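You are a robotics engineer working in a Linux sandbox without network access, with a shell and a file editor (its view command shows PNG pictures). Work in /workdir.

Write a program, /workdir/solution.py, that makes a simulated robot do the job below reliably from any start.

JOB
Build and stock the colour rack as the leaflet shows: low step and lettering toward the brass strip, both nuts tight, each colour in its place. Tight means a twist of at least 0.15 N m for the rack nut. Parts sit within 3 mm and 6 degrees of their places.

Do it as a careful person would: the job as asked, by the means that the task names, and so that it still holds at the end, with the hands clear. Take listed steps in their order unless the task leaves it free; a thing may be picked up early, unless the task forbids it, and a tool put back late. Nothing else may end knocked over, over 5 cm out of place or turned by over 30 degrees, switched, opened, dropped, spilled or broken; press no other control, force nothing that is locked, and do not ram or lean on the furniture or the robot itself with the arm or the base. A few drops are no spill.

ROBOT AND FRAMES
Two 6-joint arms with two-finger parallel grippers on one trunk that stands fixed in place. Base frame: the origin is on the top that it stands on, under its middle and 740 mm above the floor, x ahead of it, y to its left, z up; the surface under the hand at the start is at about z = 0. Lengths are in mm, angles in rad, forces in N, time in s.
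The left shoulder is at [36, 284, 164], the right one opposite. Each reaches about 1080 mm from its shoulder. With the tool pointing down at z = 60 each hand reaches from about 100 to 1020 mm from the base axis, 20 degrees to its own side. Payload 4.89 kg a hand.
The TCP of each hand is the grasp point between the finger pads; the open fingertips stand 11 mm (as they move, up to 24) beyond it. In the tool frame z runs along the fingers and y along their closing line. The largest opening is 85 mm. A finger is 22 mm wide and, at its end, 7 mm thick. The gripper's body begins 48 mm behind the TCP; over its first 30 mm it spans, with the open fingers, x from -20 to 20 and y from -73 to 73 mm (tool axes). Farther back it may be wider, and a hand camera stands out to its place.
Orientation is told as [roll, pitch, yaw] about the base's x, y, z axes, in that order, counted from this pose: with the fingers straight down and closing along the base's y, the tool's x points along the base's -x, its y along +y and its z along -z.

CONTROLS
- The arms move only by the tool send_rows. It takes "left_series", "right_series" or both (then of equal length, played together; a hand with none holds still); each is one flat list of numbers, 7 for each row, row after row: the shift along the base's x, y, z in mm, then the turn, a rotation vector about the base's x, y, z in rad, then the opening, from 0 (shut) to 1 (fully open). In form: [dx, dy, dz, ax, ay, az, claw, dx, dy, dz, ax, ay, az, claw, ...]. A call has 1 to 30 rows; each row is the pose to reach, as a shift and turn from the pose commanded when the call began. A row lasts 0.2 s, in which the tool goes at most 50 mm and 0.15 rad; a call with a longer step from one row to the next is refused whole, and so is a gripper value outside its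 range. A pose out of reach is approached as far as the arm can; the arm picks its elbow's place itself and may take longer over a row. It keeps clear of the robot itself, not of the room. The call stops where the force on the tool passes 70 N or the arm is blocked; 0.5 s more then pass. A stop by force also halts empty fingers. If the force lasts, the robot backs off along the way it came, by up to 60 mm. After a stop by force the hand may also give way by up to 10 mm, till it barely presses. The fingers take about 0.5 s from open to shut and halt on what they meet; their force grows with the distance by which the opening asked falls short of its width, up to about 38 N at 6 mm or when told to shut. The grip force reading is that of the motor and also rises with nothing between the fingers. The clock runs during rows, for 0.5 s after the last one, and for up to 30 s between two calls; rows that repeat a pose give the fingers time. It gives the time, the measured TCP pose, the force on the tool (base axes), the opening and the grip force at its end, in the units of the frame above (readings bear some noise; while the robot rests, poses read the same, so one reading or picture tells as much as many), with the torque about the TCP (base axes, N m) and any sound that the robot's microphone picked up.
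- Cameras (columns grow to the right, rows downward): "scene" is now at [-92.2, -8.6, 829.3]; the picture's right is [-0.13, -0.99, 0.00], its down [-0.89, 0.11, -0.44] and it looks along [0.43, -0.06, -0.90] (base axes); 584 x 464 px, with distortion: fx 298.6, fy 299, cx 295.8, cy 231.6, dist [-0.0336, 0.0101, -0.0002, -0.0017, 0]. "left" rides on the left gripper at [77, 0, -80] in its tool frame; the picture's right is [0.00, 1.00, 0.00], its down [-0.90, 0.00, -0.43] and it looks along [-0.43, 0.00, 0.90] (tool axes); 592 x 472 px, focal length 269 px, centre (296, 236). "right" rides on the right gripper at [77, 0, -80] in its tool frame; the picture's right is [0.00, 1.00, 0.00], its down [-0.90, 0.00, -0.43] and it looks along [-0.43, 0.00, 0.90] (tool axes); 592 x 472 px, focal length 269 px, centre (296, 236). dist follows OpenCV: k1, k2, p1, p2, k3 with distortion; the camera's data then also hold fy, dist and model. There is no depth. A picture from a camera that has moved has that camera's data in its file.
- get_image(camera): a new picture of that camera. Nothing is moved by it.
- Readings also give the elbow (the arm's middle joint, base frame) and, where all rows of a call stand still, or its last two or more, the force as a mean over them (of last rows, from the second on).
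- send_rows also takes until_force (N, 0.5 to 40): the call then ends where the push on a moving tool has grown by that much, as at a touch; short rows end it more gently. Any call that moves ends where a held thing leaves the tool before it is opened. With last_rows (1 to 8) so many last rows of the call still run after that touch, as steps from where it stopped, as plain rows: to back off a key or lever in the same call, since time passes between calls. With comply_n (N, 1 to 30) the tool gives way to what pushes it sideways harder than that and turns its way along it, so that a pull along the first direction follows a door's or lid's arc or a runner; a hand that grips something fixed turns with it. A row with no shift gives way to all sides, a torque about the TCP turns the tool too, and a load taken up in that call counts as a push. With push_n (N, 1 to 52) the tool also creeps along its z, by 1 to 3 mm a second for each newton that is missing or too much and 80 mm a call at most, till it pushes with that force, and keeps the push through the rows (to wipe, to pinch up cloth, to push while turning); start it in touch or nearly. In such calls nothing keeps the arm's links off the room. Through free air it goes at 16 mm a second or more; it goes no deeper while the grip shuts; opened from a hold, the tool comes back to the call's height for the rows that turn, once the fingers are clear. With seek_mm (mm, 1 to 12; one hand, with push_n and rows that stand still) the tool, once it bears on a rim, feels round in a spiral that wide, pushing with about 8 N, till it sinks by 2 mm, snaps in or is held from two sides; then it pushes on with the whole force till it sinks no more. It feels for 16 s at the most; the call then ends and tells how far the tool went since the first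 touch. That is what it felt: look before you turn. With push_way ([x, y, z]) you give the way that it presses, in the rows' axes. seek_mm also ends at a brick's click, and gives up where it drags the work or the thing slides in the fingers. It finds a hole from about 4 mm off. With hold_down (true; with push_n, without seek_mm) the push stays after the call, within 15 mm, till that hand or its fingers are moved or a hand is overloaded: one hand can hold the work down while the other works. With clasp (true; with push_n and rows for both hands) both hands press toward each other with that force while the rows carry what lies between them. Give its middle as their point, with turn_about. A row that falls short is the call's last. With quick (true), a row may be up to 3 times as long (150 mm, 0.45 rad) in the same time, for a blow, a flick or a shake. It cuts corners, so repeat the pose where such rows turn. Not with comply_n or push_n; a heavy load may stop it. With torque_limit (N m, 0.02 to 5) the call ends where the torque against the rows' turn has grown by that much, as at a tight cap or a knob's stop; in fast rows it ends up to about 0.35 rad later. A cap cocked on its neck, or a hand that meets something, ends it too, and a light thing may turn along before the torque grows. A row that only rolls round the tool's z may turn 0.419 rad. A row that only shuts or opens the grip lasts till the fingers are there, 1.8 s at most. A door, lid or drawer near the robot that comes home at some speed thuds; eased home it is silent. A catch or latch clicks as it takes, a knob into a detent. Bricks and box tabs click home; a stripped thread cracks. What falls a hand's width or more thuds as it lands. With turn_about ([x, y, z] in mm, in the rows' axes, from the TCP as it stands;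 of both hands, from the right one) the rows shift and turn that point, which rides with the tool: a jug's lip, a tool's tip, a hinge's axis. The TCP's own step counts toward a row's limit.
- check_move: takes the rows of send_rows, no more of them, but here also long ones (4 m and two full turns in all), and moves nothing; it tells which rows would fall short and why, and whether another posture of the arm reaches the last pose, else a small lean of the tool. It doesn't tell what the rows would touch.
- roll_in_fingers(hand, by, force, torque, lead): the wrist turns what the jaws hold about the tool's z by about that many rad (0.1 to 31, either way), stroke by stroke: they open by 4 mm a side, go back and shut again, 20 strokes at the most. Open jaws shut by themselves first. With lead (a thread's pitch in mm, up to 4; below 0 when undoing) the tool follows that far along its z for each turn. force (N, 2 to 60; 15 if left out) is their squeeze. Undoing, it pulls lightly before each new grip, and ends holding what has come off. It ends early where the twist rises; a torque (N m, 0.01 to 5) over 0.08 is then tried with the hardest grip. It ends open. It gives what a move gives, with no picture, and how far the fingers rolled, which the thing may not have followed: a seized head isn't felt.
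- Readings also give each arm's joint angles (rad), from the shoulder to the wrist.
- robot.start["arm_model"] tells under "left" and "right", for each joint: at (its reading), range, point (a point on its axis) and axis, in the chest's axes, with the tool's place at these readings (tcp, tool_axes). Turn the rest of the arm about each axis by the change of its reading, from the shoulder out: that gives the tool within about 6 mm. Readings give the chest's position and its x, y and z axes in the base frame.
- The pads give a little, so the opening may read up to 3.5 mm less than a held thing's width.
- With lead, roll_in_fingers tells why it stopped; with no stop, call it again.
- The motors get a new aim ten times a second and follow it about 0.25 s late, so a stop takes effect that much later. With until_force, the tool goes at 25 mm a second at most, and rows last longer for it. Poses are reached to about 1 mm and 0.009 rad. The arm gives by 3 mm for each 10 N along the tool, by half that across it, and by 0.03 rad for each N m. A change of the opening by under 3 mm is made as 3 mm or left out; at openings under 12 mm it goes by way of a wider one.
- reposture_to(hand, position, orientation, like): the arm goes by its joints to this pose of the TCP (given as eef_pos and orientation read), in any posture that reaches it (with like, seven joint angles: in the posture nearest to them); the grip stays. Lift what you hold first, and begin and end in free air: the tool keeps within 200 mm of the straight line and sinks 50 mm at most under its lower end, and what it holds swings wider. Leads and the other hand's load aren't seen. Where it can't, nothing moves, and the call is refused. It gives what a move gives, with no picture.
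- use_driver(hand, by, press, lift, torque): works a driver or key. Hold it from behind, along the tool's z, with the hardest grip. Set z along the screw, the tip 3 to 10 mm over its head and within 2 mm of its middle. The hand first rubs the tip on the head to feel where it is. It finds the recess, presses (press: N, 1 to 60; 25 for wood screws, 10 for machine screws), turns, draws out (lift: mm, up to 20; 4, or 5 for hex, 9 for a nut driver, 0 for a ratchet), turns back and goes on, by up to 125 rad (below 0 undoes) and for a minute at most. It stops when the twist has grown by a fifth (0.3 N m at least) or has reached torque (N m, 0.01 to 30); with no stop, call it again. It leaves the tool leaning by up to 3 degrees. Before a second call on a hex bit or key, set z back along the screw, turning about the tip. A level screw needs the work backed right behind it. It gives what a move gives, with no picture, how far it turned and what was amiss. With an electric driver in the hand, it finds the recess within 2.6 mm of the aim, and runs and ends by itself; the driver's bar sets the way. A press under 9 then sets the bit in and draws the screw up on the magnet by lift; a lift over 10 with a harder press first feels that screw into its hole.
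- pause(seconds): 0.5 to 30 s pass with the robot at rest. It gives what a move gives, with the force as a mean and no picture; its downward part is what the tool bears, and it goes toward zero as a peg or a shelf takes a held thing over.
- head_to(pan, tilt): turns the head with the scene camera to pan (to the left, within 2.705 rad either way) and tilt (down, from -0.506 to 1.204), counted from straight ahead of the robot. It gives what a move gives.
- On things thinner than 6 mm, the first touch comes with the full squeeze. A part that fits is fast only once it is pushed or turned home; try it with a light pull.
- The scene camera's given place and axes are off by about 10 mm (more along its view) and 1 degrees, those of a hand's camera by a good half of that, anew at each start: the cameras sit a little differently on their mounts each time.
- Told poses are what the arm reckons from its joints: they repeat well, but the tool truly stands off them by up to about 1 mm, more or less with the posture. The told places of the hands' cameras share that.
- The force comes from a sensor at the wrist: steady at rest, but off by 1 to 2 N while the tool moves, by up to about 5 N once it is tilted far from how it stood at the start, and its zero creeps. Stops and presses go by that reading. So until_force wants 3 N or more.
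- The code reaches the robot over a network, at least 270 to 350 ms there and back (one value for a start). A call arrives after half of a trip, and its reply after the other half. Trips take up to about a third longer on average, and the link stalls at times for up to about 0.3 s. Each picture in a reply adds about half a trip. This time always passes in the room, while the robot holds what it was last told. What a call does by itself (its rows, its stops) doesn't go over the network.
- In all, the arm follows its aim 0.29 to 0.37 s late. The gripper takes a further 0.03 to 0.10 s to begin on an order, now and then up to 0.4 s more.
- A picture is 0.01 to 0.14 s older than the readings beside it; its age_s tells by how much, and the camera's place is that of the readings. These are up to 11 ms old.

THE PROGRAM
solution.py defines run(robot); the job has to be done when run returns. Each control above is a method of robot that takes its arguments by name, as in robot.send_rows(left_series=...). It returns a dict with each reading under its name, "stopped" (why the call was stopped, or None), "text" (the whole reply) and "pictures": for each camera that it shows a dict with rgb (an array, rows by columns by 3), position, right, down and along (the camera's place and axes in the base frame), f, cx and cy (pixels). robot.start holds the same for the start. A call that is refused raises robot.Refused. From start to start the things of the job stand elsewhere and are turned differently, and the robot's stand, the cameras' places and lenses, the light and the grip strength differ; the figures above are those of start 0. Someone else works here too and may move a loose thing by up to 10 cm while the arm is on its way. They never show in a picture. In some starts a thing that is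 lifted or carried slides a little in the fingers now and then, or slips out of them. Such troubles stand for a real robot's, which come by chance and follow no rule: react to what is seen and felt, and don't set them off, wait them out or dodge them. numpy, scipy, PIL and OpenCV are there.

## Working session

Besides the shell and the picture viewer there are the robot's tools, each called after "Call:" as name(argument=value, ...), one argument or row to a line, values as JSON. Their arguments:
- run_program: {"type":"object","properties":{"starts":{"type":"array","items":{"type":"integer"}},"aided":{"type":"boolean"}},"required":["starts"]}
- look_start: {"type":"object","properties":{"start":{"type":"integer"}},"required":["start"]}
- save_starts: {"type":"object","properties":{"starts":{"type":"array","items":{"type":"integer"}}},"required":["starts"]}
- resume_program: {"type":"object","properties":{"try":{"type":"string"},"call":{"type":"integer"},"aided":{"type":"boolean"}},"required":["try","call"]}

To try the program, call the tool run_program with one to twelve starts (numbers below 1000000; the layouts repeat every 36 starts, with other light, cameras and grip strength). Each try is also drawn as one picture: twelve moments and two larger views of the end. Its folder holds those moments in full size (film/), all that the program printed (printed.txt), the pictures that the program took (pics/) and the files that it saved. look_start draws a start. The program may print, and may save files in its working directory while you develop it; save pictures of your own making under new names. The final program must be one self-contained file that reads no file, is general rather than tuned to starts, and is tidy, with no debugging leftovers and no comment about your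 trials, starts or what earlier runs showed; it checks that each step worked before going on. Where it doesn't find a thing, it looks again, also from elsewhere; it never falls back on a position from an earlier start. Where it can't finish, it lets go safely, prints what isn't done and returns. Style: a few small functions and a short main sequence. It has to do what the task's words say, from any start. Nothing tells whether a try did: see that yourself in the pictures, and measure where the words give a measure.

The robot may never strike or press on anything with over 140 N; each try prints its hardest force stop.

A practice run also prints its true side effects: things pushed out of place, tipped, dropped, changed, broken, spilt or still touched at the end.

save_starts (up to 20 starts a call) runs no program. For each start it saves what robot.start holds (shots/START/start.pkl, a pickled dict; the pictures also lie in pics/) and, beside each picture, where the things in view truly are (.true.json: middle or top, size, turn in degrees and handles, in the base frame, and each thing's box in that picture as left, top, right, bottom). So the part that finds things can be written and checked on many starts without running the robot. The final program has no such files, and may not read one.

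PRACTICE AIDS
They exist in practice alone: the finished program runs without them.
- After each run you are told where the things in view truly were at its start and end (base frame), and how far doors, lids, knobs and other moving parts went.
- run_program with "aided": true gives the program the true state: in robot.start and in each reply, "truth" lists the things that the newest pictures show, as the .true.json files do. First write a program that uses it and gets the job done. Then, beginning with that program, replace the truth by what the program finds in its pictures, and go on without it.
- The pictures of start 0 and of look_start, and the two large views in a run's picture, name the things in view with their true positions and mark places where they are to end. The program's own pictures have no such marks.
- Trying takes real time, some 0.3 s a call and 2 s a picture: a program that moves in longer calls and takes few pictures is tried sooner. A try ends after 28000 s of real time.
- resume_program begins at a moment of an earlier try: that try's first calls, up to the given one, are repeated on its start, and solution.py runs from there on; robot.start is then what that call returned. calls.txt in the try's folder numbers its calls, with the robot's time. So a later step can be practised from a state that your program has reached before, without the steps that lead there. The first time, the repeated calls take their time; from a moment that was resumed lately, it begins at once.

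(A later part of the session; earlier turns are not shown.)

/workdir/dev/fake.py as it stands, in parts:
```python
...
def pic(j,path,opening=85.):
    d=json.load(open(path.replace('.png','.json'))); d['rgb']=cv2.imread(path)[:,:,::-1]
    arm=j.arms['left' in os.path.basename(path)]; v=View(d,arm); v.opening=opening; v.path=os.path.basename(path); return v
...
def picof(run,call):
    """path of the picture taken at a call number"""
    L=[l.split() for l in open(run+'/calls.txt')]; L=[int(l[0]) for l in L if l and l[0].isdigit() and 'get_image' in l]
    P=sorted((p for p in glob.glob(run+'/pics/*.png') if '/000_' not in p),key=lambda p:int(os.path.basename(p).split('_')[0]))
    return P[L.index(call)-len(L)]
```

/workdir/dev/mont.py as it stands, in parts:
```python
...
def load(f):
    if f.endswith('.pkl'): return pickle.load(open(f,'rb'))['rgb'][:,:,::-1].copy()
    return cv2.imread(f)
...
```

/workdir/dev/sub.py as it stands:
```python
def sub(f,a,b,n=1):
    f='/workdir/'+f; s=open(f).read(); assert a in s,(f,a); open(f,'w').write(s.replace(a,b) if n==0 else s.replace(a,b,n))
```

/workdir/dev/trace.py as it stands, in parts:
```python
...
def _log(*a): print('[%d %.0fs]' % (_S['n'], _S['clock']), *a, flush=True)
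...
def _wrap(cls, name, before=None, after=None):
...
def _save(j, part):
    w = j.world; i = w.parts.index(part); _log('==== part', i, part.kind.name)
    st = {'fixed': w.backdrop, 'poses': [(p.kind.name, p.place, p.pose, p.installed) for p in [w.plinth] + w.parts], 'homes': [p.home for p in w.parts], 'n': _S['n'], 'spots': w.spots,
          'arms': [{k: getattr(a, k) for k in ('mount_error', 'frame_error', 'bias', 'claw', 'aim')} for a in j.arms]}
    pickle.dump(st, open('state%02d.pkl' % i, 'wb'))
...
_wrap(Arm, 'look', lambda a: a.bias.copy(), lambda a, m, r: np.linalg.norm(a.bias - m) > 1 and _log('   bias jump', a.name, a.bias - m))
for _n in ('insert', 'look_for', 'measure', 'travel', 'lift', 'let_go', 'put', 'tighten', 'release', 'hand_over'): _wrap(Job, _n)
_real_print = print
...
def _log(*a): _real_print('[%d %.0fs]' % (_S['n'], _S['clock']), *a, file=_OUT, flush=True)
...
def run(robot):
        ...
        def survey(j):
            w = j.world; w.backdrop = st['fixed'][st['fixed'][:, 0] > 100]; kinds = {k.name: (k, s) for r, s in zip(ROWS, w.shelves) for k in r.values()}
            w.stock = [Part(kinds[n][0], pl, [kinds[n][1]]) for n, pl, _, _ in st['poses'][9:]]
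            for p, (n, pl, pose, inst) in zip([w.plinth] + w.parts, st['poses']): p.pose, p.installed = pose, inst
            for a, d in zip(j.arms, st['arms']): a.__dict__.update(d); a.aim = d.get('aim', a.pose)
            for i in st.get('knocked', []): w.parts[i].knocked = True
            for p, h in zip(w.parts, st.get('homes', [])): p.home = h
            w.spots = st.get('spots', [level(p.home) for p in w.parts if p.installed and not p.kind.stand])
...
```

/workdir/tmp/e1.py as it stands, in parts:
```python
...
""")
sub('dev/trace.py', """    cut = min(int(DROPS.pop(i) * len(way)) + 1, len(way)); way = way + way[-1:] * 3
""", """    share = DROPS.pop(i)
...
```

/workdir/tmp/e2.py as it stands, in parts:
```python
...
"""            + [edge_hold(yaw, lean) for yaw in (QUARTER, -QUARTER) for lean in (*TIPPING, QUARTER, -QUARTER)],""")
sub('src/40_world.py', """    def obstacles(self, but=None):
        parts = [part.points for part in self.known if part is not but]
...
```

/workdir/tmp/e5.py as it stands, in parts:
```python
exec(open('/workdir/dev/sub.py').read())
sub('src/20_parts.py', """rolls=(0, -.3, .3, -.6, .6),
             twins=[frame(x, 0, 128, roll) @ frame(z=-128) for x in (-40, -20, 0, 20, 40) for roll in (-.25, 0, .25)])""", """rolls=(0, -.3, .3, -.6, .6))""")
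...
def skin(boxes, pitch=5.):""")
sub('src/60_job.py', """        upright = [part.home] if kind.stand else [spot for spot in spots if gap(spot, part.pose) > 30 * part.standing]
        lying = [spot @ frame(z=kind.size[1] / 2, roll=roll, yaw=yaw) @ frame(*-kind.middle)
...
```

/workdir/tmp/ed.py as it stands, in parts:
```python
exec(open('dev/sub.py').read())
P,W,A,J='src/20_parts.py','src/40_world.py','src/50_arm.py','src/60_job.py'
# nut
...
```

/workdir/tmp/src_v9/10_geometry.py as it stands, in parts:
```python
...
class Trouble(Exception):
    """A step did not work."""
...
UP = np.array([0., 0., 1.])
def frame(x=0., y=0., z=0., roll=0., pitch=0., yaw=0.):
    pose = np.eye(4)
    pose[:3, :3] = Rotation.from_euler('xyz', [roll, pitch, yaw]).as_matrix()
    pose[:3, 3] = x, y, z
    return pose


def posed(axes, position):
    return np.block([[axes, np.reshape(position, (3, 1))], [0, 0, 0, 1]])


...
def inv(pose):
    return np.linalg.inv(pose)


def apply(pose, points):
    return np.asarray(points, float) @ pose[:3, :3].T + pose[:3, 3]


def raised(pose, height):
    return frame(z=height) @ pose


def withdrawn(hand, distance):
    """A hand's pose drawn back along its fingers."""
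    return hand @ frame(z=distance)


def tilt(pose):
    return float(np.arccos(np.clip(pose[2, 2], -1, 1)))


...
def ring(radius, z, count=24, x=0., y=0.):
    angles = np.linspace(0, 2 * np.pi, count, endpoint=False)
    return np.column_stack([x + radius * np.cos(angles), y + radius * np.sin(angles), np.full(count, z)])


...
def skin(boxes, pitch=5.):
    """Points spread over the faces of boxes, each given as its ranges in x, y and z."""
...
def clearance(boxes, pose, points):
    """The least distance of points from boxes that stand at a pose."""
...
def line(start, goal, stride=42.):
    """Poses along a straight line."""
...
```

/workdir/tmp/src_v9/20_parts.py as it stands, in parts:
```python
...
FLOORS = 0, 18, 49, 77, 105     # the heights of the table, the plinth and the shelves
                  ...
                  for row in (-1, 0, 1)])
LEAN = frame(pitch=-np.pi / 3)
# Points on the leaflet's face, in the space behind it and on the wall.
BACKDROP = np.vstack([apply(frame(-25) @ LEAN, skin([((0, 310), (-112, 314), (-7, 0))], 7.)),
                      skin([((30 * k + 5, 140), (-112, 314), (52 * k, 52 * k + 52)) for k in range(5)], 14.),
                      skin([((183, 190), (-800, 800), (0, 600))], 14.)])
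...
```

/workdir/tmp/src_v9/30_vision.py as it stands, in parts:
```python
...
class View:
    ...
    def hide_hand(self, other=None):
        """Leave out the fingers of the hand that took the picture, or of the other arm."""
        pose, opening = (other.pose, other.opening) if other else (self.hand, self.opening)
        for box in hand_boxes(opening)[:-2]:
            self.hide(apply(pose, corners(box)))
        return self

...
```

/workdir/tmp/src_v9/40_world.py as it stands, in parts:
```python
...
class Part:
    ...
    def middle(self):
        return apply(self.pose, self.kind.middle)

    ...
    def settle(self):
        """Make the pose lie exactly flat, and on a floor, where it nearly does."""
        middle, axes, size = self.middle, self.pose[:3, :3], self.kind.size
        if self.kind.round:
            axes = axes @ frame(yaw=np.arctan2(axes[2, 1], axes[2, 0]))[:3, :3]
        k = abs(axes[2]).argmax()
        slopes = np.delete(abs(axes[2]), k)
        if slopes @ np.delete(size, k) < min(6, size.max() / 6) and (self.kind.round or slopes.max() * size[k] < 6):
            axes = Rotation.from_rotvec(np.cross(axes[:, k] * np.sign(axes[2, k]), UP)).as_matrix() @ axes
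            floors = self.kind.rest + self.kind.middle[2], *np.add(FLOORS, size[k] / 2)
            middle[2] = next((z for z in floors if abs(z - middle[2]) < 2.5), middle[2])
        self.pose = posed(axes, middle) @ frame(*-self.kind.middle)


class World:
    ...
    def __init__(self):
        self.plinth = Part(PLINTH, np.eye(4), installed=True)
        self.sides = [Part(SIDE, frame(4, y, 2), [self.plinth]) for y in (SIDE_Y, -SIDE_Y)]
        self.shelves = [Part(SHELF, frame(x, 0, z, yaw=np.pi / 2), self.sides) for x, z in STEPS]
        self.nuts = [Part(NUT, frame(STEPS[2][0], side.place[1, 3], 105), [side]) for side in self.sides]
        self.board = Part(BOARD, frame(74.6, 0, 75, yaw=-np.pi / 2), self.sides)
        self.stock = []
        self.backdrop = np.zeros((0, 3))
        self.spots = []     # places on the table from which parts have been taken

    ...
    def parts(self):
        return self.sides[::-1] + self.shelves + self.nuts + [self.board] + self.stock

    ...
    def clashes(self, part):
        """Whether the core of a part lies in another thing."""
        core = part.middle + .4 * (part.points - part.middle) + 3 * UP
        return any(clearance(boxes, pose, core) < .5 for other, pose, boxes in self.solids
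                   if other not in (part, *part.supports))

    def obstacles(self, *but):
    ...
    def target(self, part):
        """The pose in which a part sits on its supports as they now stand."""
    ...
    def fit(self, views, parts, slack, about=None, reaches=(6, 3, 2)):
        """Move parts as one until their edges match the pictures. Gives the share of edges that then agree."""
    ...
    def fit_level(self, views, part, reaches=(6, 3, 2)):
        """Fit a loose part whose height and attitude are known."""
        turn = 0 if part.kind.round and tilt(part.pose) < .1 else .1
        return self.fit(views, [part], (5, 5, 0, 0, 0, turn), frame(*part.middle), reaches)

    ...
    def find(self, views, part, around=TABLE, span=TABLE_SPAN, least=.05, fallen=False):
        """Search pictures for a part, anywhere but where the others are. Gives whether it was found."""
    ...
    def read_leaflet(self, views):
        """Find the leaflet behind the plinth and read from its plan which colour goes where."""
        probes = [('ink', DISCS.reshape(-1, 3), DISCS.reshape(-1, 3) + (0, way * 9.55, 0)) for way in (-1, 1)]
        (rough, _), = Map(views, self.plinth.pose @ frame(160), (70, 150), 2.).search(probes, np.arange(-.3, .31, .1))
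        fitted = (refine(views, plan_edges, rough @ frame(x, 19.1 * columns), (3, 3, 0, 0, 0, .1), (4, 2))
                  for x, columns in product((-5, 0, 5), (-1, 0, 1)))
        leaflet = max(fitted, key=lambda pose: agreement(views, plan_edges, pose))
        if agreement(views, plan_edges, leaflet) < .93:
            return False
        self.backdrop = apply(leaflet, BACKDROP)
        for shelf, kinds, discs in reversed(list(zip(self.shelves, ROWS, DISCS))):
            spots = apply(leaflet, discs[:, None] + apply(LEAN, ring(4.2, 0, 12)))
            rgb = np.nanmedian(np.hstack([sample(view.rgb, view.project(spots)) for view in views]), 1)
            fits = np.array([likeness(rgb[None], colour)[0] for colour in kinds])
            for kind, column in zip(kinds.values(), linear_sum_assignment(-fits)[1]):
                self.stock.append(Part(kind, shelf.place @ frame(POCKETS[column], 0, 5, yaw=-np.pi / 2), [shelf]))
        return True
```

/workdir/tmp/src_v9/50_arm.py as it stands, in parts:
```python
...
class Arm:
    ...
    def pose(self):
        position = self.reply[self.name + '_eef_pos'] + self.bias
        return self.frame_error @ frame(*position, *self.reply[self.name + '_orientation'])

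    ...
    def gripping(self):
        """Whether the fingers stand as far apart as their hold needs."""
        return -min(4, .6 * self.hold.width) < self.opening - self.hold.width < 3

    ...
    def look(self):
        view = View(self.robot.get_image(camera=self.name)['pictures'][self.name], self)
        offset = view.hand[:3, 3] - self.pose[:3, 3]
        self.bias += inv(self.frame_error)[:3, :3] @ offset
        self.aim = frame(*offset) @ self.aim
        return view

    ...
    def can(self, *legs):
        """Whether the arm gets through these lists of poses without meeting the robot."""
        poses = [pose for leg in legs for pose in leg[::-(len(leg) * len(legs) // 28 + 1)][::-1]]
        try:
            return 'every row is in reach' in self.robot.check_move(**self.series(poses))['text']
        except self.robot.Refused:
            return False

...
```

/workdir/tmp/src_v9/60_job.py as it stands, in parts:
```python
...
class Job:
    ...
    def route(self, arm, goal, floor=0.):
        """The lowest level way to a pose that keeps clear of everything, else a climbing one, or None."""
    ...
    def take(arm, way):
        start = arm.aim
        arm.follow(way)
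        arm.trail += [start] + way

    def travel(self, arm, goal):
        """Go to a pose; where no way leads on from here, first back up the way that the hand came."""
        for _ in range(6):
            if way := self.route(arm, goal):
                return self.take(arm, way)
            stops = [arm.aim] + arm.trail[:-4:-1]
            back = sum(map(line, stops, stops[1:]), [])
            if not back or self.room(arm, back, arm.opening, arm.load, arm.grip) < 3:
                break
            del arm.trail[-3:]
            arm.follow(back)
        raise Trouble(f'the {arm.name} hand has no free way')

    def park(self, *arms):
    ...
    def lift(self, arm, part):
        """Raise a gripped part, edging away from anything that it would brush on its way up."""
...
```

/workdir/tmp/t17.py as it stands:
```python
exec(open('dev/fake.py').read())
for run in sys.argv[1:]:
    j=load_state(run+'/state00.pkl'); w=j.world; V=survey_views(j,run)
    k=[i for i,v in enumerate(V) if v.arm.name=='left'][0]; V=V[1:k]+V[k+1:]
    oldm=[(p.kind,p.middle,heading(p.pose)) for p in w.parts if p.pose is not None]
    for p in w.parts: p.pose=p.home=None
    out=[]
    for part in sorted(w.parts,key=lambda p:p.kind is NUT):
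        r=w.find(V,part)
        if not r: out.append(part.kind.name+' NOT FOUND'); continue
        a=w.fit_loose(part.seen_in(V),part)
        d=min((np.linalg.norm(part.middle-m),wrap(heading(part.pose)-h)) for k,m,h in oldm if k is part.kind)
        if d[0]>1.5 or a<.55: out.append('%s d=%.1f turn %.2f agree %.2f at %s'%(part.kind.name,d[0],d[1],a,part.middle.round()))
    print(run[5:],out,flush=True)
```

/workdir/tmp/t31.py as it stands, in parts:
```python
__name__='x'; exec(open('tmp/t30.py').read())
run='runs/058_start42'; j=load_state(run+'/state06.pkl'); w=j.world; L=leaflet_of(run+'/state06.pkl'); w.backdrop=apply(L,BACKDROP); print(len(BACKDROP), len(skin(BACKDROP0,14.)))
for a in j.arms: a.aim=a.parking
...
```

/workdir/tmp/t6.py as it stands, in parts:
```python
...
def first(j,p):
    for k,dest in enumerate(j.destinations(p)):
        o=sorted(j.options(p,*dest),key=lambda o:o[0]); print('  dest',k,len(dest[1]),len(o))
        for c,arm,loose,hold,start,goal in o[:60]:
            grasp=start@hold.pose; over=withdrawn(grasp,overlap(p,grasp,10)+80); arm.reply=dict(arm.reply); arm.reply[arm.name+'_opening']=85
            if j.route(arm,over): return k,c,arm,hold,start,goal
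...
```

```bash
cd /workdir && echo "== 109 side"; grep -n -B8 -A3 "did not arrive: out of reach" runs/060_start109/log.txt | sed 's/  */ /g' | cut -c1-200 | head -16; echo "== 112";  grep -n -B6 -A2 "did not arrive: out of reach" runs/060_start112/log.txt | sed 's/  */ /g' | cut -c1-200 | head -24; echo "== 114"; grep -n -B14 -A4 "no free way" runs/060_start114/log.txt | sed 's/  */ /g' | cut -c1-200 | head -30; echo == openings; cat runs/05[08]_*/log.txt runs/060*/log.txt | grep -A12 " plan " | awk '/ plan /{for(i=1;i<=NF;i++) if($i=="w") w=$(i+1)} /picked/{printf "%s %.0f\n", w, $5-w}' | sort | uniq -c | tr '\n' ';'
```

```text
== 109 side
13-[114 248s] fit inspect side right agree 0.87 [-0.07 0.11 -0. ] [ 0. 0. -0.]
14-[114 248s] seated [-0.31 -0.42 -0. 0. 0. -0.42]
15-[114 248s] ==== part 1 side
16-[117 254s] plan right hand [358.15 73.99 80.7 0. 0. -0.05] w 6 goal [425.49 -71.52 82.49 0. 0. 0.01]
17-[118 254s] fit fit_level side right agree 0.90 [0.43 0.17 0. ] [0. 0. 4.]
18-[120 259s] fit fit_level side right agree 0.84 [-0.37 -0.06 0. ] [ 0. 0. -2.]
19-[123 266s] picked, opening 6.0 F [-0.2, 0.7, 0.9]
20-[127 273s] off course right [ 0.2 -0.1 5.63] F [-4.0, 0.3, 13.8] bias [0.02 0.38 0.32]
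21:[127 273s] !! travel the right hand did not arrive: out of reach
22-[130 278s] off course right [-0.3 0.24 -5.28] F [0.0, 0.0, 0.0] bias [0.02 0.38 0.32]
23:[130 278s] !! travel the right hand did not arrive: out of reach
24-[131 280s] send_rows {'until_force': 4} z 105.8 F [-0.8, 0.4, 1.6] open 6.0 stopped in row 6 (right hand): the force on the tool changed by as much as was asked; the {} 
25-[131 280s] CATCH [-69.03 373.54 23.73] F [-0.8, 0.4, 1.6] M [-0.04, -0.1, 0.01]
26-[146 320s] review purple jar 0.56
== 112
330-[826 2248s] fit inspect black jar left agree 0.85 [-0.82 0.13 0. ] [ 0. 0. -0.]
331-[826 2248s] seated [-1.34 0.43 0. 0. 0. -0. ]
332-[826 2248s] ==== part 13 beige jar
333-[840 2290s] find beige jar True (array([148.24, 114.64, 21. ]), 'tilt 0.00')
334-[848 2309s] send_rows {} z 106.8 F [0.2, -1.6, 1.3] open 84.9 {'right hand out of reach, approached as far as the arm can': "row 23 (row 23: the arm would meet the robot's body; short by 6.0 mm an
335-[848 2309s] off course right [ 1.93 29.85 -0.3 ] F [0.2, -1.6, 1.3] bias [0.24 0.35 0.22]
336:[848 2309s] !! look_for the right hand did not arrive: out of reach
337-[857 2326s] find beige jar True (array([148.22, 114.75, 21. ]), 'tilt 0.00')
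338-[865 2345s] send_rows {} z 107.4 F [0.4, -1.4, 1.5] open 84.9 {'right hand out of reach, approached as far as the arm can': "row 23 (row 23: the arm would meet the robot's body; short by 7.0 mm an
339-[865 2345s] off course right [ 2.29 31.39 0.04] F [0.4, -1.4, 1.5] bias [ 0.18 0.31 -0.03]
340:[865 2345s] !! look_for the right hand did not arrive: out of reach
341-[874 2362s] find beige jar True (array([148.27, 114.79, 21. ]), 'tilt 0.00')
342-[881 2374s] no: right hand would fall short: row 9, 10 (row 9: the arm would meet the robot's body; short by 5.0 mm and 0.017 
--
349-[900 2436s] picked, opening 29.2 F [-1.5, 0.7, 1.9]
350-[901 2438s] DROP beige jar [148.64 114.25 30.59]
351-[913 2458s] review purple jar 0.56
352-[913 2458s] find beige jar True (array([148.1 , 114.78, 21. ]), 'tilt 0.00')
353-[921 2478s] send_rows {} z 106.8 F [0.7, -1.3, 1.3] open 85.1 {'right hand out of reach, approached as far as the arm can': "row 23 (row 23: the arm would meet the robot's body; short by 7.0 mm an
354-[921 2478s] off course right [ 2.1 31.36 -0.24] F [0.7, -1.3, 1.3] bias [0.07 0.41 0.28]
355:[921 2478s] !! look_for the right hand did not arrive: out of reach
356-[930 2494s] review purple jar 0.55
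357-[930 2494s] find beige jar True (array([148.44, 114.63, 21. ]), 'tilt 0.00')
358-[938 2514s] send_rows {} z 107.0 F [0.6, -0.7, 1.6] open 85.1 {'right hand out of reach, approached as far as the arm can': "row 23 (row 23: the arm would meet the robot's body; short by 8.0 mm an
== 114
564-[1624 4981s] ==== part 13 beige jar
565-[1627 4994s] plan right hand [228.97 408.45 43.92 0. -0.25 1.57] w 30 goal [316.23 -48.03 116.07 -0. -0.25 0.12]
566-[1628 4994s] fit fit_level beige jar right agree 1.00 [-1.74 5.84 0. ] [0. 0. 0.]
567-[1630 4999s] fit fit_level beige jar right agree 0.97 [-0.09 0.23 0. ] [0. 0. 0.]
568-[1633 5004s] fit fit_level beige jar right agree 0.97 [0.21 0.39 0. ] [0. 0. 0.]
569-[1634 5006s] picked, opening 30.0 F [-0.1, -0.8, 1.7]
570-[1639 5014s] DROP beige jar [272.05 418.65 72.12]
571-[1639 5014s] !! travel dropped on purpose
572-[1643 5018s] no: right hand would fall short: row 1, 2 (row 1: the arm would meet the other arm; short by 31.0 mm and 0.0 rad; 
573-[1644 5018s] no: right hand would fall short: row 1, 2 (row 1: the arm would meet the other arm; short by 31.0 mm and 0.0 rad; 
574-[1645 5018s] no: right hand would fall short: row 1, 2 (row 1: the arm would meet the other arm; short by 31.0 mm and 0.0 rad; 
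575-[1646 5018s] no: right hand would fall short: row 1, 2, 3, 4 (row 1: the arm would meet the other arm; short by 27.0 mm and 0.0
576-[1647 5018s] no: right hand would fall short: row 1, 2, 3, 4 (row 1: the arm would meet the other arm; short by 27.0 mm and 0.0
577-[1648 5018s] no: right hand would fall short: row 1, 2, 3 (row 1: the arm would meet the other arm; short by 27.0 mm and 0.0 ra
578:[1648 5018s] !! travel the right hand has no free way
579-[1649 5018s] no: right hand would fall short: row 1, 2 (row 1: the arm would meet the other arm; short by 31.0 mm and 0.0 rad; 
580-[1650 5018s] no: right hand would fall short: row 1, 2 (row 1: the arm would meet the other arm; short by 31.0 mm and 0.0 rad; 
581-[1651 5018s] no: right hand would fall short: row 1, 2 (row 1: the arm would meet the other arm; short by 31.0 mm and 0.0 rad; 
582-[1652 5018s] no: right hand would fall short: row 1, 2, 3, 4 (row 1: the arm would meet the other arm; short by 27.0 mm and 0.0
583-[1653 5018s] no: right hand would fall short: row 1, 2, 3, 4 (row 1: the arm would meet the other arm; short by 27.0 mm and 0.0
584-[1654 5018s] no: right hand would fall short: row 1, 2, 3 (row 1: the arm would meet the other arm; short by 27.0 mm and 0.0 ra
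585:[1654 5018s] !! travel the right hand has no free way
586-[1655 5018s] no: right hand would fall short: row 1, 2 (row 1: the arm would meet the other arm; short by 31.0 mm and 0.0 rad; 
587-[1656 5018s] no: right hand would fall short: row 1, 2 (row 1: the arm would meet the other arm; short by 31.0 mm and 0.0 rad; 
588-[1657 5018s] no: right hand would fall short: row 1, 2 (row 1: the arm would meet the other arm; short by 31.0 mm and 0.0 rad; 
589-[1658 5018s] no: right hand would fall short: row 1, 2, 3, 4 (row 1: the arm would meet the other arm; short by 27.0 mm and 0.0
590-[1659 5018s] no: right hand would fall short: row 1, 2, 3, 4 (row 1: the arm would meet the other arm; short by 27.0 mm and 0.0
591-[1660 5018s] no: right hand would fall short: row 1, 2, 3 (row 1: the arm would meet the other arm; short by 27.0 mm and 0.0 ra
592:[1660 5018s] !! travel the right hand has no free way
593-[1661 5018s] no: right hand would fall short: row 1, 2 (row 1: the arm would meet the other arm; short by 31.0 mm and 0.0 rad; 
== openings
     41 17.5 -0;      2 17.5 -1;    114 17.5 0;      4 18.4 -0;     26 22.6 -0;      1 22.6 -1;     67 22.6 0;    168 30 -0;     22 30 -1;      1 30 -4;    122 30 0;      8 4 -0;     21 4 0;     32 44 -0;     65 44 0;     16 6 -0;     50 6 0;      2 68 0;
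```

```bash
cd /workdir && grep -n -B16 -A3 "no free way" runs/050_start45/log.txt | sed 's/  */ /g' | cut -c1-190 | head -30; echo; grep -c "no free way" runs/05[0-8]*/log.txt | grep -v ":0"; echo == 110; grep -n -B8 -A3 "no free way" runs/060_start110/log.txt | sed 's/  */ /g' | cut -c1-190 | head -16;  echo == 114; awk '/==== part 14/{p=1} p' runs/060_start114/log.txt | sed 's/  */ /g' | cut -c1-150 | head -8; echo == 113; grep -n -A3 "off course" runs/060_start113/log.txt | head -3 | cut -c1-300;  grep -B3 "off course" runs/060_start113/log.txt | head -8 | sed 's/  */ /g' | cut -c1-420
```

```text
234-[509 1379s] fit fit_level beige jar right agree 0.97 [ 0.17 -0.2 0. ] [0. 0. 0.]
235-[512 1383s] fit fit_level beige jar right agree 1.00 [0.05 0.29 0. ] [0. 0. 0.]
236-[513 1386s] picked, opening 30.0 F [-0.4, 0.2, 1.4]
237-[518 1394s] fit rack True right agree 0.99 [-0.21 0.16 -0.26] [ 0. 0. -0.]
238-[518 1394s] fit measure shelf right agree 1.00 [-0.01 0.05 0. ] [ 0. 0. -0.]
239-[518 1394s] fit fit_held beige jar right agree 0.60 [-0.31 -0.1 0.06] [-0. 0. -0.]
240-[520 1399s] lower: True calls 2 [-0.15 0.57 -0.86] F [-1.2, 0.1, 4.4]
241-[524 1404s] fit rack True right agree 0.98 [ 0.03 -0.26 0.33] [0. 0. 0.]
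242-[524 1404s] fit inspect beige jar right agree 0.96 [0.51 0.85 0. ] [0. 0. 0.]
243-[524 1404s] seated [0.39 0.1 0. 0. 0. 0. ]
244-[524 1404s] ==== part 14 purple jar
245-[527 1418s] plan right hand [91.73 21.67 44.34 0. -0.45 3.14] w 30 goal [399.04 -90.33 116.44 0. -0.45 -0.03]
246-[528 1418s] fit fit_level purple jar right agree 0.95 [-0.19 0.6 0. ] [0. 0. 0.]
247-[530 1420s] fit fit_level purple jar right agree 0.97 [-0.52 0.03 0. ] [0. 0. 0.]
248-[533 1424s] fit fit_level purple jar right agree 0.88 [ 0.1 -0.06 0. ] [0. 0. 0.]
249-[534 1427s] picked, opening 29.7 F [0.1, 0.1, 2.6]
250:[536 1431s] !! travel the right hand has no free way
251:[537 1433s] !! travel the right hand has no free way
252-[538 1437s] send_rows {'until_force': 4} z 43.9 F [0.0, -0.5, 2.7] open 29.7 stopped in row 9 (right hand): the force on the tool changed by as much as was asked; the {} 
253-[553 1472s] review silver pot 0.58
254-[553 1472s] find purple jar True (array([84.23, 22. , 21. ]), 'tilt 0.00')
255-[570 1526s] fit fit_loose purple jar right agree 0.82 [0.1 0.26 0. ] [-0. 0. 0.]
256-[573 1538s] LOOKED purple jar [84.37 21.75 21. ] tilt 0 truth (570, [85.0, 23.0, 21.0], -144.0, 0)
257-[577 1557s] plan left hand [93.97 26.81 43.71 0. -0.65 -2.66] w 30 goal [395.99 -90.24 115.82 0. -0.65 -0.03]
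258-[578 1557s] fit fit_level purple jar left agree 1.00 [-0.91 -1.07 0. ] [-0. 0. -0.]
259-[580 1559s] fit fit_level purple jar left agree 1.00 [-0.79 -0.2 0. ] [-0. 0. -0.]
260-[583 1563s] fit fit_level purple jar left agree 0.95 [0.55 0.1 0. ] [-0. 0. -0.]
261-[584 1565s] picked, opening 29.7 F [-0.8, -1.8, 1.2]
262:[586 1569s] !! travel the left hand has no free way
263:[587 1571s] !! travel the left hand has no free way

runs/050_start45/log.txt:24
== 110
1162-[3216 8414s] fit fit_loose blue bottle right agree 0.85 [-1.01 0.41 -0.56] [-10. 49. 0.]
1163-[3216 8414s] fit fit_level blue bottle right agree 0.86 [ 0.43 -0.15 0. ] [ 0. 0. 14.]
1164-[3220 8434s] LOOKED blue bottle [202.22 295.7 15. ] tilt 90 truth None
1165-[3224 8446s] plan left hand [230.99 277.05 26.29 -0. 0.92 -0.58] w 17.5 goal [ 398.49 -200.91 166.77 0. -0.65 0.07]
1166-[3225 8446s] fit fit_level blue bottle left agree 0.95 [ 0.7 0.51 -0. ] [ 0. 0. -9.]
1167-[3227 8450s] fit fit_level blue bottle left agree 0.96 [-0.51 0.06 -0. ] [ 0. 0. -6.]
1168-[3230 8454s] fit fit_level blue bottle left agree 0.97 [ 0.12 0.18 -0. ] [ 0. 0. 18.]
1169-[3231 8456s] picked, opening 17.2 F [-0.2, 1.6, 0.3]
1170:[3239 8475s] !! travel the left hand has no free way
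1171-[3242 8478s] send_rows {} z 294.8 F [-0.8, 0.0, -0.8] open 32.0 {'heard': 'thud'} 
1172-[3242 8478s] DROP blue bottle [203.1 554.24 262.07]
1173-[3242 8478s] !! travel dropped on purpose
--
1175-[3263 8526s] fit fit_loose blue bottle left agree 0.92 [-1.11 -0.65 -1.34] [ 35. -34. 0.]
1176-[3263 8526s] fit fit_level blue bottle left agree 0.93 [0.35 0.08 0. ] [ 0. 0. -4.]
1177-[3265 8534s] LOOKED blue bottle [277.01 591.46 15. ] tilt 90 truth None
== 114
[1708 5018s] ==== part 14 purple jar
[1711 5095s] plan right hand [439.98 258.89 41.94 0. 0. 0. ] w 30 goal [326.43 -97.18 114.09 0. 0. 0.12]
[1712 5095s] fit fit_level purple jar right agree 1.00 [-0.33 -1.68 0. ] [0. 0. 0.]
[1714 5100s] fit fit_level purple jar right agree 1.00 [0.35 0.11 0. ] [0. 0. 0.]
[1717 5104s] fit fit_level purple jar right agree 1.00 [ 0.27 -0.07 0. ] [0. 0. 0.]
[1718 5106s] picked, opening 30.0 F [0.0, -0.5, 0.9]
[1722 5117s] send_rows {} z 283.6 F [0.4, 0.4, 0.7] open 43.6 {'heard': 'thud'} 
[1722 5117s] DROP purple jar [396.45 71.04 242.16]
== 113
283:[815 2280s]    off course right [16.13 -0.52  0.16] F [-0.7, -1.3, 1.3] bias [-0.11  0.33  0.3 ]
284-[815 2280s] !! travel the right hand did not arrive: out of reach
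285-[817 2282s]    send_rows {} z 273.5 F [-0.5, -1.1, 1.3] open 85.1  {'right hand out of reach, approached as far as the arm can': 'row 2 (row 2: the arm would meet the other arm; short by 6.0 mm and 0.122 rad)'} 
[813 2274s] no: right hand would fall short: row 1, 2 (row 1: the arm would meet the other arm; short by 37.0 mm and 0.0 rad; 
[814 2274s] no: right hand would fall short: row 1, 2 (row 1: the arm would meet the other arm; short by 37.0 mm and 0.0 rad; 
[815 2280s] send_rows {} z 273.5 F [-0.7, -1.3, 1.3] open 85.1 {'right hand out of reach, approached as far as the arm can': 'row 1 (row 1: the arm would meet the other arm; short by 6.0 mm and 0.105 rad)'} 
[815 2280s] off course right [16.13 -0.52 0.16] F [-0.7, -1.3, 1.3] bias [-0.11 0.33 0.3 ]
[815 2280s] !! travel the right hand did not arrive: out of reach
[817 2282s] send_rows {} z 273.5 F [-0.5, -1.1, 1.3] open 85.1 {'right hand out of reach, approached as far as the arm can': 'row 2 (row 2: the arm would meet the other arm; short by 6.0 mm and 0.122 rad)'} 
[817 2282s] off course right [33.93 26.62 0.16] F [-0.5, -1.1, 1.3] bias [-0.11 0.33 0.3 ]
[817 2282s] !! look_for the right hand did not arrive: out of reach
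```

```bash
cd /workdir && python3 - <<'E'
exec(open('dev/sub.py').read())
sub('src/40_world.py', """            floors = self.kind.rest + self.kind.middle[2], *np.add(FLOORS, size[k] / 2)
""", """            floors = [self.kind.rest + self.kind.middle[2]] * int(k == 2) + [z + size[k] / 2 for z in FLOORS]
""")
sub('src/50_arm.py', "return -min(4, .6 * self.hold.width)", "return -min(3.5, .6 * self.hold.width)")
sub('src/40_world.py', """        \"\"\"Whether the core of a part lies in another thing.\"\"\"
        core = part.middle + .4 * (part.points - part.middle) + 3 * UP
        return any(clearance(boxes, pose, core) < .5 for other, pose, boxes in self.solids
                   if other not in (part, *part.supports))
""", """        \"\"\"Whether the core of a part lies in another thing or behind the leaflet's face.\"\"\"
        core = part.middle + .4 * (part.points - part.middle) + 3 * UP
        solids = self.solids + [(None, self.leaflet @ FACE, [((0, 310), (-112, 314), (-200, -3))])]
        return any(clearance(boxes, pose, core) < .5 for other, pose, boxes in solids
                   if other not in (part, *part.supports))
""")
sub('src/40_world.py', "        self.backdrop = np.zeros((0, 3))\n", "        self.leaflet, self.backdrop = None, np.zeros((0, 3))\n")
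sub('src/40_world.py', "self.backdrop = apply(leaflet, BACKDROP)", "self.leaflet, self.backdrop = leaflet, apply(leaflet, BACKDROP)")
sub('src/20_parts.py', "LEAN = frame(pitch=-np.pi / 3)\n", "LEAN = frame(pitch=-np.pi / 3)\nFACE = frame(-25) @ LEAN\n")
sub('src/20_parts.py', "apply(frame(-25) @ LEAN, skin", "apply(FACE, skin")
sub('src/60_job.py', '''    def travel(self, arm, goal):
        """Go to a pose; where no way leads on from here, first back up the way that the hand came."""
        for _ in range(6):
            if way := self.route(arm, goal):
                return self.take(arm, way)
            stops = [arm.aim] + arm.trail[:-4:-1]
            back = sum(map(line, stops, stops[1:]), [])
            if not back or self.room(arm, back, arm.opening, arm.load, arm.grip) < 3:
                break
            del arm.trail[-3:]
            arm.follow(back)
        raise Trouble(f'the {arm.name} hand has no free way')
''', '''    def back_off(self, arm):
        """Leave a tight spot the way that the hand came, else toward where there is most room. Gives whether the
        hand could move."""
        def room(poses):
            return self.room(arm, poses, arm.opening, arm.load, arm.grip)

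        def prospect(end):
            return min(room([end, raised(end, 50), raised(end, 100)]), 18) - np.linalg.norm(end[:2, 3] - arm.base) / 20

        stops = [arm.aim] + arm.trail[:-4:-1]
        back = sum(map(line, stops, stops[1:]), [])
        if back and room(back) >= 3 and arm.can(back):
            del arm.trail[-3:]
            arm.follow(back)
            return True
        ends = [withdrawn(arm.aim, 60)] + [frame(*shift) @ arm.aim for z in (0, 30) for shift in ring(50, z, 8)]
        for way in (line(arm.aim, end, 5.) for end in sorted(ends, key=prospect, reverse=True)):
            if room(way[1:]) > min(3, room([arm.aim])) and arm.can(way):
                arm.trail = []
                arm.follow(way, until_force=8)
                return True

    def travel(self, arm, goal):
        """Go to a pose; where no way leads on from here, back off first."""
        for _ in range(6):
            if way := self.route(arm, goal):
                return self.take(arm, way)
            if not self.back_off(arm):
                break
        raise Trouble(f'the {arm.name} hand has no free way')
''')
sub('src/60_job.py', '''            if way:
                self.take(arm, way)
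                yield arm.look()
''', '''            if way:
                with suppress() if arm.load else suppress(Trouble):
                    self.take(arm, way)
                    yield arm.look()
''')
sub('dev/trace.py', "st = {'fixed': w.backdrop,", "st = {'leaflet': w.leaflet, 'fixed': w.backdrop,")
sub('dev/trace.py', "            w = j.world; w.backdrop = st['fixed']", "            w = j.world; w.leaflet = st['leaflet']; w.backdrop = st['fixed']")
sub('dev/trace.py', "for _n in ('insert',", "_wrap(Job, 'back_off', lambda j, arm: arm.aim, lambda j, m, r, arm: _log(' BACKOFF', r, m[:3, 3], arm.aim[:3, 3]))\nfor _n in ('insert',")
E
cat >> dev/fake.py <<'E'
BACKDROP0=[((-24 + 15 * k, 140), (-112, 314), (26 * k, 26 * k + 26)) for k in range(11)] + [((183, 190), (-800, 800), (0, 600))]
def leaflet_of(path):
    st=pickle.load(open(path,'rb')); B=st['fixed']
    if 'leaflet' in st: return st['leaflet']
    A=BACKDROP if len(B)==len(BACKDROP) else skin(BACKDROP0,14.)
    ca,cb=A.mean(0),B.mean(0); U,S,Vt=np.linalg.svd((B-cb).T@(A-ca)); R=U@Vt
    return posed(R,cb-R@ca)
_ls=load_state
def load_state(path):
    j=_ls(path); j.world.leaflet=leaflet_of(path); j.world.backdrop=apply(j.world.leaflet,BACKDROP); return j
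E
cat > dev/newback.py <<'E'
exec(open('/workdir/dev/fake.py').read())
p=sys.argv[1]; st=pickle.load(open(p,'rb')); st['leaflet']=leaflet_of(p); st['fixed']=apply(st['leaflet'],BACKDROP); pickle.dump(st,open(p,'wb'))
E
cat > tmp/t32.py <<'E'
exec(open('dev/fake.py').read())
def stub(arm,op):
    arm.reply=dict(arm.reply); arm.reply[arm.name+'_opening']=op
    def follow(poses,**k): arm.aim=poses[-1]; print('   move to',arm.aim[:3,3],len(poses))
    arm.follow=follow
j=load_state('runs/050_start45/state14.pkl'); w=j.world; p=w.parts[14]; arm=j.arms[0]; j.arms[1].aim=j.arms[1].parking
hand=frame(91.73,21.67,44.34,0,-.45,3.14); arm.aim=hand; arm.load=p; arm.grip=inv(hand)@p.pose; stub(arm,30)
arm.trail=[raised(withdrawn(hand,70),h) for h in (120,80,40)]
j.lift(arm,p); print('room',j.room(arm,[arm.aim],30,p,arm.grip))
j.travel(arm,raised(frame(399.04,-90.33,116.44,0,-.45,-.03),20))
j=load_state('runs/060_start113/state05.pkl'); w=j.world; print([(q.kind.name,q.middle.round()) for q in w.known if np.linalg.norm(q.middle-(328,307,11))<110])
E
time python3 tmp/t32.py; awk 'NR>1 && /\[3(3|4)[0-9] /' runs/060_start113/log.txt | sed 's/  */ /g' | cut -c1-150 | head; python3 dev/after.py runs/060_start113 334 4
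```

```text
   move to [91.73 21.67 52.34] 2
   move to [136.73  21.67  76.34] 6
room 20.939204461277548
   move to [399.04 -90.33 136.44] 29
[('nut', array([268., 267.,   6.])), ('orange bottle', array([309., 327.,  34.])), ('green bottle', array([367., 238.,  34.])), ('black jar', array([394., 306.,  21.]))]
[335 772s] find nut True (array([329.38, 307.97, 11.5 ]), 'tilt 1.57')
[344 791s] fit fit_loose nut left agree 0.65 [-0.04 -0.24 -0.48] [110. 23. -0.]
[344 791s] fit fit_level nut left agree 0.62 [ 0.03 -0.04 0. ] [ 0. 0. -14.]
[344 791s] fit fit_loose nut left agree 0.73 [-1.14 2.99 -3.3 ] [ 5. -8. -0.]
[344 791s] fit fit_level nut left agree 0.69 [-0.06 -0.03 0. ] [ 0. 0. 39.]
[344 791s] fit fit_loose nut left agree 0.79 [ 0.22 -0.15 -0.97] [-69. -4. 0.]
[344 791s] fit fit_level nut left agree 0.80 [-0.05 -0.03 0. ] [ 0. 0. -3.]
[344 791s] fit fit_loose nut left agree 0.77 [ 0.26 -0.17 3.05] [-50. 2. -0.]
[344 791s] fit fit_level nut left agree 0.77 [-0.07 -0.02 0. ] [ 0. 0. 12.]
[347 802s] LOOKED nut [328.67 307.22 11.5 ] tilt 90 truth None
runs/060_start113/pics/384_left.png runs/060_start113/pics/387_left.png runs/060_start113/pics/390_left.png runs/060_start113/pics/394_left.png
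real	0m4.063s
user	0m3.487s
sys	0m0.579s
```

```bash
cd /workdir && cat > tmp/t32.py <<'E'
exec(open('dev/fake.py').read())
def stub(arm,op):
    arm.reply=dict(arm.reply); arm.reply[arm.name+'_opening']=op
    def follow(poses,**k): arm.aim=poses[-1]; print('   move to',arm.aim[:3,3],len(poses))
    arm.follow=follow
for zero in (0,1):
    j=load_state('runs/050_start45/state14.pkl'); w=j.world; p=w.parts[14]; arm=j.arms[0]; j.arms[1].aim=j.arms[1].parking
    hand=frame(91.73,21.67,44.34,0,-.45,3.14); arm.aim=hand; arm.load=p; arm.grip=inv(hand)@p.pose; stub(arm,29.7); print(p.pose[:3,3])
    arm.trail=[raised(withdrawn(hand,70),h) for h in (120,80,40)]
    if zero: arm.aim=raised(hand,32)
    else: j.lift(arm,p)
    print('room',j.room(arm,[arm.aim],30,p,arm.grip))
    try: j.travel(arm,raised(frame(399.04,-90.33,116.44,0,-.45,-.03),20))
    except Trouble as t: print(t)
E
time python3 tmp/t32.py; diff <(sed -n '/def lift/,/def hand_over/p' tmp/src_v7/60_job.py) <(sed -n '/def lift/,/def hand_over/p' src/60_job.py); sed -n 530,540p runs/050_start45/calls.txt; grep -n "^\[53[4-8]" runs/050_start45/log.txt | cut -c1-200
```

```text
[84.556 15.606  1.109]
   move to [91.73 21.67 52.34] 2
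   move to [136.73  21.67  76.34] 6
room 20.939204461277548
   move to [399.04 -90.33 136.44] 29
[84.556 15.606  1.109]
room 0.0
   move to [141.73  21.67  76.34] 11
   move to [399.04 -90.33 136.44] 29
4,5c4,5
<             column = [frame(*shift * min(z / 24, 1)) @ raised(arm.aim, z) for z in (8, 16, 24, 50, 90, 130, 170)]
<             return min(self.room(arm, column, arm.opening, part, arm.grip), 8) - shift.any()
---
>             column = [frame(*shift * min(z / 24, 1)) @ raised(arm.aim, z) for z in (5, 10, 16, 24, 50, 90, 130, 170)]
>             return min(self.room(arm, column, arm.opening, part, arm.grip), 8) - np.linalg.norm(shift) / 20
9c9
<         for shift in sorted(np.vstack([np.zeros(3), ring(20, 0, 8)]), key=room, reverse=True):
---
>         for shift in sorted(np.vstack([np.zeros(3), ring(20, 0, 8), ring(45, 0, 8)]), key=room, reverse=True):
530 1420.5 s get_image
531 1422.0 s send_rows
532 1424.4 s send_rows
533 1424.7 s get_image
534 1427.2 s send_rows
535 1428.8 s send_rows
536 1430.9 s send_rows
537 1433.1 s send_rows
538 1437.0 s send_rows
539 1438.5 s send_rows
540 1440.3 s send_rows
249:[534 1427s]  picked, opening 29.7 F [0.1, 0.1, 2.6]
250:[536 1431s] !! travel the right hand has no free way
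251:[537 1433s] !! travel the right hand has no free way
252:[538 1437s]    send_rows {'until_force': 4} z 43.9 F [0.0, -0.5, 2.7] open 29.7 stopped in row 9 (right hand): the force on the tool changed by as much as was asked; the  {} 
real	0m5.707s
user	0m5.181s
sys	0m0.692s
```

```bash
cd /workdir && cat > tmp/t33.py <<'E'
exec(open('dev/fake.py').read())
run='runs/058_start42'; j=load_state(run+'/state06.pkl'); w=j.world; nut=w.nuts[1]; nut.pose=frame(454,153,0)
V=[pic(j,picof(run,c)).hide_hand() for c in (441,444,447)]
print(w.find(V,nut,frame(454,153,20),(190,190),.12,fallen=True),nut.middle,tilt(nut.pose))
run='runs/060_start108'; j=load_state(run+'/state19.pkl'); w=j.world; p=w.parts[19]
L=[int(l.split()[0]) for l in open(run+'/calls.txt') if 'get_image' in l]
for a,b,spot in ((2293,2309,(462,196)),(2340,2356,(591,-327))):
    V=[pic(j,picof(run,c)).hide_hand() for c in L if a<c<=b][-3:]; p.pose=frame(*spot)
    print(w.find(V,p,frame(*spot,20),(190,190),.12,fallen=True),p.middle,tilt(p.pose),p.pose[:3,2], w.fit_level(V,p,(2,)))
E
(python3 tmp/t17.py runs/058_start{87,88,89,90,91,92,93} > tmp/o1.txt 2>&1 &) ; python3 tmp/t33.py; python3 tmp/t17.py runs/058_start{94,95,36,42} runs/060_start113 > tmp/o2.txt 2>&1; sleep 5; cat tmp/o1.txt tmp/o2.txt; awk 'length>120{print FILENAME": "FNR}' src/*.py
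```

```text
True [477.357  92.898   6.5  ] 0.0
True [409.92  272.685  15.   ] 1.5707504395538112 [-0.098  0.995  0.   ] 0.5416666666666666
True [ 595.658 -328.342   15.   ] 1.5706831508068897 [0.99  0.143 0.   ] 0.65
058_start87 ['blue bottle d=0.1 turn 0.00 agree 0.53 at [586. 318.  34.]', 'silver pot d=0.0 turn 0.00 agree 0.53 at [ 184. -329.   13.]', 'teal pot d=0.0 turn 0.00 agree 0.49 at [118. -35.  13.]']
058_start88 ['silver pot d=0.1 turn 0.00 agree 0.51 at [170. 218.  13.]']
058_start89 ['back board d=0.1 turn -0.00 agree 0.49 at [ 566. -351.   69.]', 'silver pot d=0.0 turn 0.00 agree 0.44 at [167. -77.  13.]']
058_start90 ['back board d=0.2 turn -0.00 agree 0.51 at [ 656. -397.   69.]', 'silver pot d=0.3 turn 0.00 agree 0.54 at [ 261. -280.   13.]', 'teal pot d=0.1 turn 0.00 agree 0.49 at [ 107. -288.   13.]']
058_start91 ['back board d=0.0 turn 0.00 agree 0.45 at [ 638. -194.   69.]']
058_start94 ['silver pot d=0.0 turn 0.00 agree 0.53 at [ 182. -154.   13.]']
058_start95 ['back board d=0.1 turn -0.00 agree 0.53 at [ 509. -220.   69.]', 'silver pot d=0.1 turn 0.00 agree 0.49 at [123. 283.  13.]', 'teal pot d=0.0 turn 0.00 agree 0.54 at [192. 154.  13.]']
058_start36 ['shelf d=0.0 turn -0.00 agree 0.47 at [ 593. -328.    6.]', 'back board d=0.0 turn 0.00 agree 0.54 at [ 495. -284.   69.]']
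058_start42 []
060_start113 []
```

```bash
cd /workdir && sleep 20; cat tmp/o1.txt | tail -2; awk '{n=substr($1,2)+0} n>=2367 && n<=2407' runs/060_start108/log.txt | sed 's/  */ /g' | cut -c1-150 | head -30; python3 - <<'E'
import pickle,glob
for f in sorted(glob.glob('/workdir/runs/060_start108/truth23[6-9]*.pkl')+glob.glob('/workdir/runs/060_start108/truth24*.pkl')):
    for t in pickle.load(open(f,'rb')):
        if 'teal' in t['name']: print(f[-8:-4],t['centre'],t['yaw'],t['tilt'],end=' | ')
E
```

```text
058_start92 ['back board d=0.0 turn 0.00 agree 0.53 at [ 598. -337.   69.]', 'teal pot d=0.1 turn 0.00 agree 0.54 at [122. -62.  13.]']
058_start93 ['back board d=0.1 turn -0.00 agree 0.53 at [ 555. -382.   69.]', 'silver pot d=0.0 turn 0.00 agree 0.50 at [ 155. -167.   13.]']
[2367 6508s] LOOKED teal pot [ 596.27 -328.89 13. ] tilt 90 truth (2364, [596.0, -330.0, 15.0], -87.0, 90)
[2371 6548s] plan right hand [ 577.12 -330.8 27.28 -0. -0.65 0.1 ] w 30 goal [307.21 -84.52 76.45 -0. 0.92 -2.76]
[2372 6548s] fit fit_level teal pot right agree 0.88 [3.41 0.05 0. ] [ 0. 0. -40.]
[2374 6553s] fit fit_level teal pot right agree 0.62 [2.37 0.07 0. ] [0. 0. 6.]
[2377 6557s] fit fit_level teal pot right agree 0.55 [ 0.66 -0.03 -0. ] [ 0. 0. -22.]
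[2378 6559s] picked, opening 29.7 F [1.1, -2.8, -0.6]
[2384 6577s] fit rack True right agree 0.85 [-0.38 0.03 0.1 ] [0. 0. 3.]
[2384 6577s] fit measure shelf right agree 0.92 [-0.13 0.21 0. ] [0. 0. 0.]
[2384 6577s] fit fit_held teal pot right agree 0.75 [ 0.02 0.17 -0.26] [ 0. 0. -0.]
[2386 6582s] lower: True calls 2 [-0.07 -0.44 -1.53] F [2.4, -2.8, 3.2]
[2390 6587s] fit rack True right agree 0.90 [0.15 0.2 0.15] [ 0. 0. -1.]
[2390 6587s] fit inspect teal pot right agree 0.84 [ 1.04 -0.89 0. ] [0. 0. 0.]
[2390 6587s] seated [-0.18 -0.95 0. 0. 0. 0. ]
[2399 6607s] review silver pot 0.54
[2399 6607s] ==== part 17 pink pot
[2406 6643s] plan left hand [453.59 326.99 33.03 -0. 0. -0.39] w 30 goal [320.62 20.82 77.39 0. 0. -0. ]
[2407 6643s] fit fit_level pink pot left agree 0.88 [ 0.16 -0.05 0. ] [-0. 0. -0.]
2364 [596.0, -330.0, 15.0] -87.0 90 | 2372 [596.0, -330.0, 15.0] -87.0 90 | 2374 [596.0, -330.0, 15.0] -87.0 90 | 2377 [596.0, -330.0, 15.0] -87.0 90 | 2384 [318.0, -81.0, 83.0] 171.0 0 | 2390 [319.0, -80.0, 59.0] 169.0 14 | 2393 [319.0, -80.0, 59.0] 169.0 14 | 2396 [319.0, -80.0, 59.0] 169.0 14 | 2399 [319.0, -80.0, 59.0] 169.0 14 | 2407 [319.0, -80.0, 59.0] 169.0 14 | 2409 [319.0, -80.0, 59.0] 169.0 14 | 2412 [319.0, -80.0, 59.0] 169.0 14 | 2418 [319.0, -80.0, 59.0] 169.0 14 | 2424 [320.0, -80.0, 59.0] 169.0 14 | 2431 [320.0, -80.0, 59.0] 169.0 14 | 2434 [320.0, -80.0, 59.0] 169.0 14 | 2437 [320.0, -80.0, 59.0] 169.0 14 | 
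```

```bash
cd /workdir && cat > tmp/t34.py <<'E'
exec(open('dev/fake.py').read())
for run in sys.argv[1:]:
    j=load_state(run+'/state19.pkl'); w=j.world
    L=[int(l.split()[0]) for l in open(run+'/calls.txt') if 'get_image' in l][-3:]
    V=[pic(j,picof(run,c)).hide_hand() for c in L]
    for p in w.stock: p.pose=w.target(p); p.installed=True
    out=[]
    for p in w.stock:
        last=p.pose; a=w.fit_level(V,p,(3,2)); p.pose=last
        b=w.fit(V,[p],(3,3,2,.15,.15,0),p.pose@frame(*p.kind.middle),(4,3,2))
        e=inv(last)@p.pose; d=apply(e,p.kind.middle)-p.kind.middle; p.pose=last
        out.append((tilt(e),'%s t%.2f z%.1f xy%.1f a%.2f b%.2f'%(p.kind.name.split()[0],tilt(e),d[2],np.hypot(*d[:2]),a,b)))
    print(run[5:],[o[1] for o in sorted(out,reverse=True)[:3]],flush=True)
E
(python3 tmp/t34.py runs/058_start{87,88,89,90,91,92,93} > tmp/o1.txt 2>&1 &) ; time python3 tmp/t34.py runs/060_start{108,109,115} runs/058_start{94,95,36,59}; sleep 2; cat tmp/o1.txt
```

```text
060_start108 ['teal t0.14 z-0.3 xy0.8 a0.87 b0.83', 'blue t0.08 z-0.9 xy0.9 a0.77 b0.72', 'green t0.07 z-0.8 xy1.2 a0.80 b0.79']
060_start109 ['teal t0.16 z-1.7 xy1.4 a0.74 b0.86', 'gold t0.12 z-1.6 xy0.6 a0.66 b0.82', 'pink t0.08 z-0.5 xy0.6 a0.99 b1.00']
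060_start115 ['teal t0.08 z-1.8 xy0.7 a0.72 b0.84', 'blue t0.07 z-1.0 xy0.6 a0.73 b0.62', 'silver t0.07 z-0.7 xy0.8 a0.71 b0.76']
058_start94 ['teal t0.11 z-1.5 xy1.8 a0.89 b0.92', 'silver t0.08 z-0.8 xy0.5 a0.71 b0.77', 'gold t0.06 z-1.1 xy0.5 a0.90 b0.92']
058_start95 ['teal t0.12 z-2.7 xy0.8 a0.61 b0.72', 'silver t0.08 z-1.2 xy0.6 a0.89 b0.86', 'pink t0.07 z-1.2 xy0.4 a0.99 b1.00']
058_start36 ['teal t0.11 z-1.5 xy1.6 a0.76 b0.89', 'silver t0.07 z-0.5 xy1.3 a0.70 b0.74', 'gold t0.06 z-0.6 xy0.6 a0.92 b0.93']
058_start59 ['teal t0.10 z-1.5 xy0.6 a0.82 b0.89', 'pink t0.05 z-0.8 xy0.5 a1.00 b0.99', 'silver t0.03 z-1.1 xy0.3 a0.90 b0.97']
058_start87 ['teal t0.07 z-0.6 xy1.5 a0.88 b0.88', 'pink t0.06 z0.4 xy0.3 a0.99 b0.97', 'gold t0.05 z-0.5 xy1.2 a0.92 b0.94']
058_start88 ['teal t0.08 z-1.8 xy0.8 a0.71 b0.78', 'pink t0.06 z-0.7 xy0.3 a1.00 b1.00', 'black t0.04 z-1.6 xy0.7 a0.84 b0.92']
058_start89 ['teal t0.12 z-1.9 xy1.6 a0.75 b0.85', 'purple t0.08 z-0.9 xy1.2 a0.74 b0.83', 'silver t0.08 z-1.0 xy0.3 a0.70 b0.72']
058_start90 ['teal t0.08 z-1.9 xy0.9 a0.71 b0.73', 'pink t0.08 z-0.1 xy0.6 a0.99 b1.00', 'gold t0.04 z-1.5 xy0.8 a0.94 b0.92']
058_start91 ['teal t0.12 z-2.6 xy1.0 a0.55 b0.76', 'red t0.07 z-0.7 xy3.5 a0.70 b0.68', 'silver t0.07 z-1.9 xy0.9 a0.79 b0.87']
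058_start92 ['silver t0.10 z-0.6 xy0.3 a0.74 b0.73', 'blue t0.07 z-0.4 xy2.4 a0.74 b0.67', 'green t0.05 z-0.3 xy1.6 a0.78 b0.73']
058_start93 ['teal t0.13 z-1.8 xy1.0 a0.57 b0.76', 'purple t0.06 z-1.4 xy0.6 a0.78 b0.83', 'silver t0.04 z-1.0 xy0.5 a0.78 b0.77']
real	0m10.998s
user	0m10.571s
sys	0m0.182s
```

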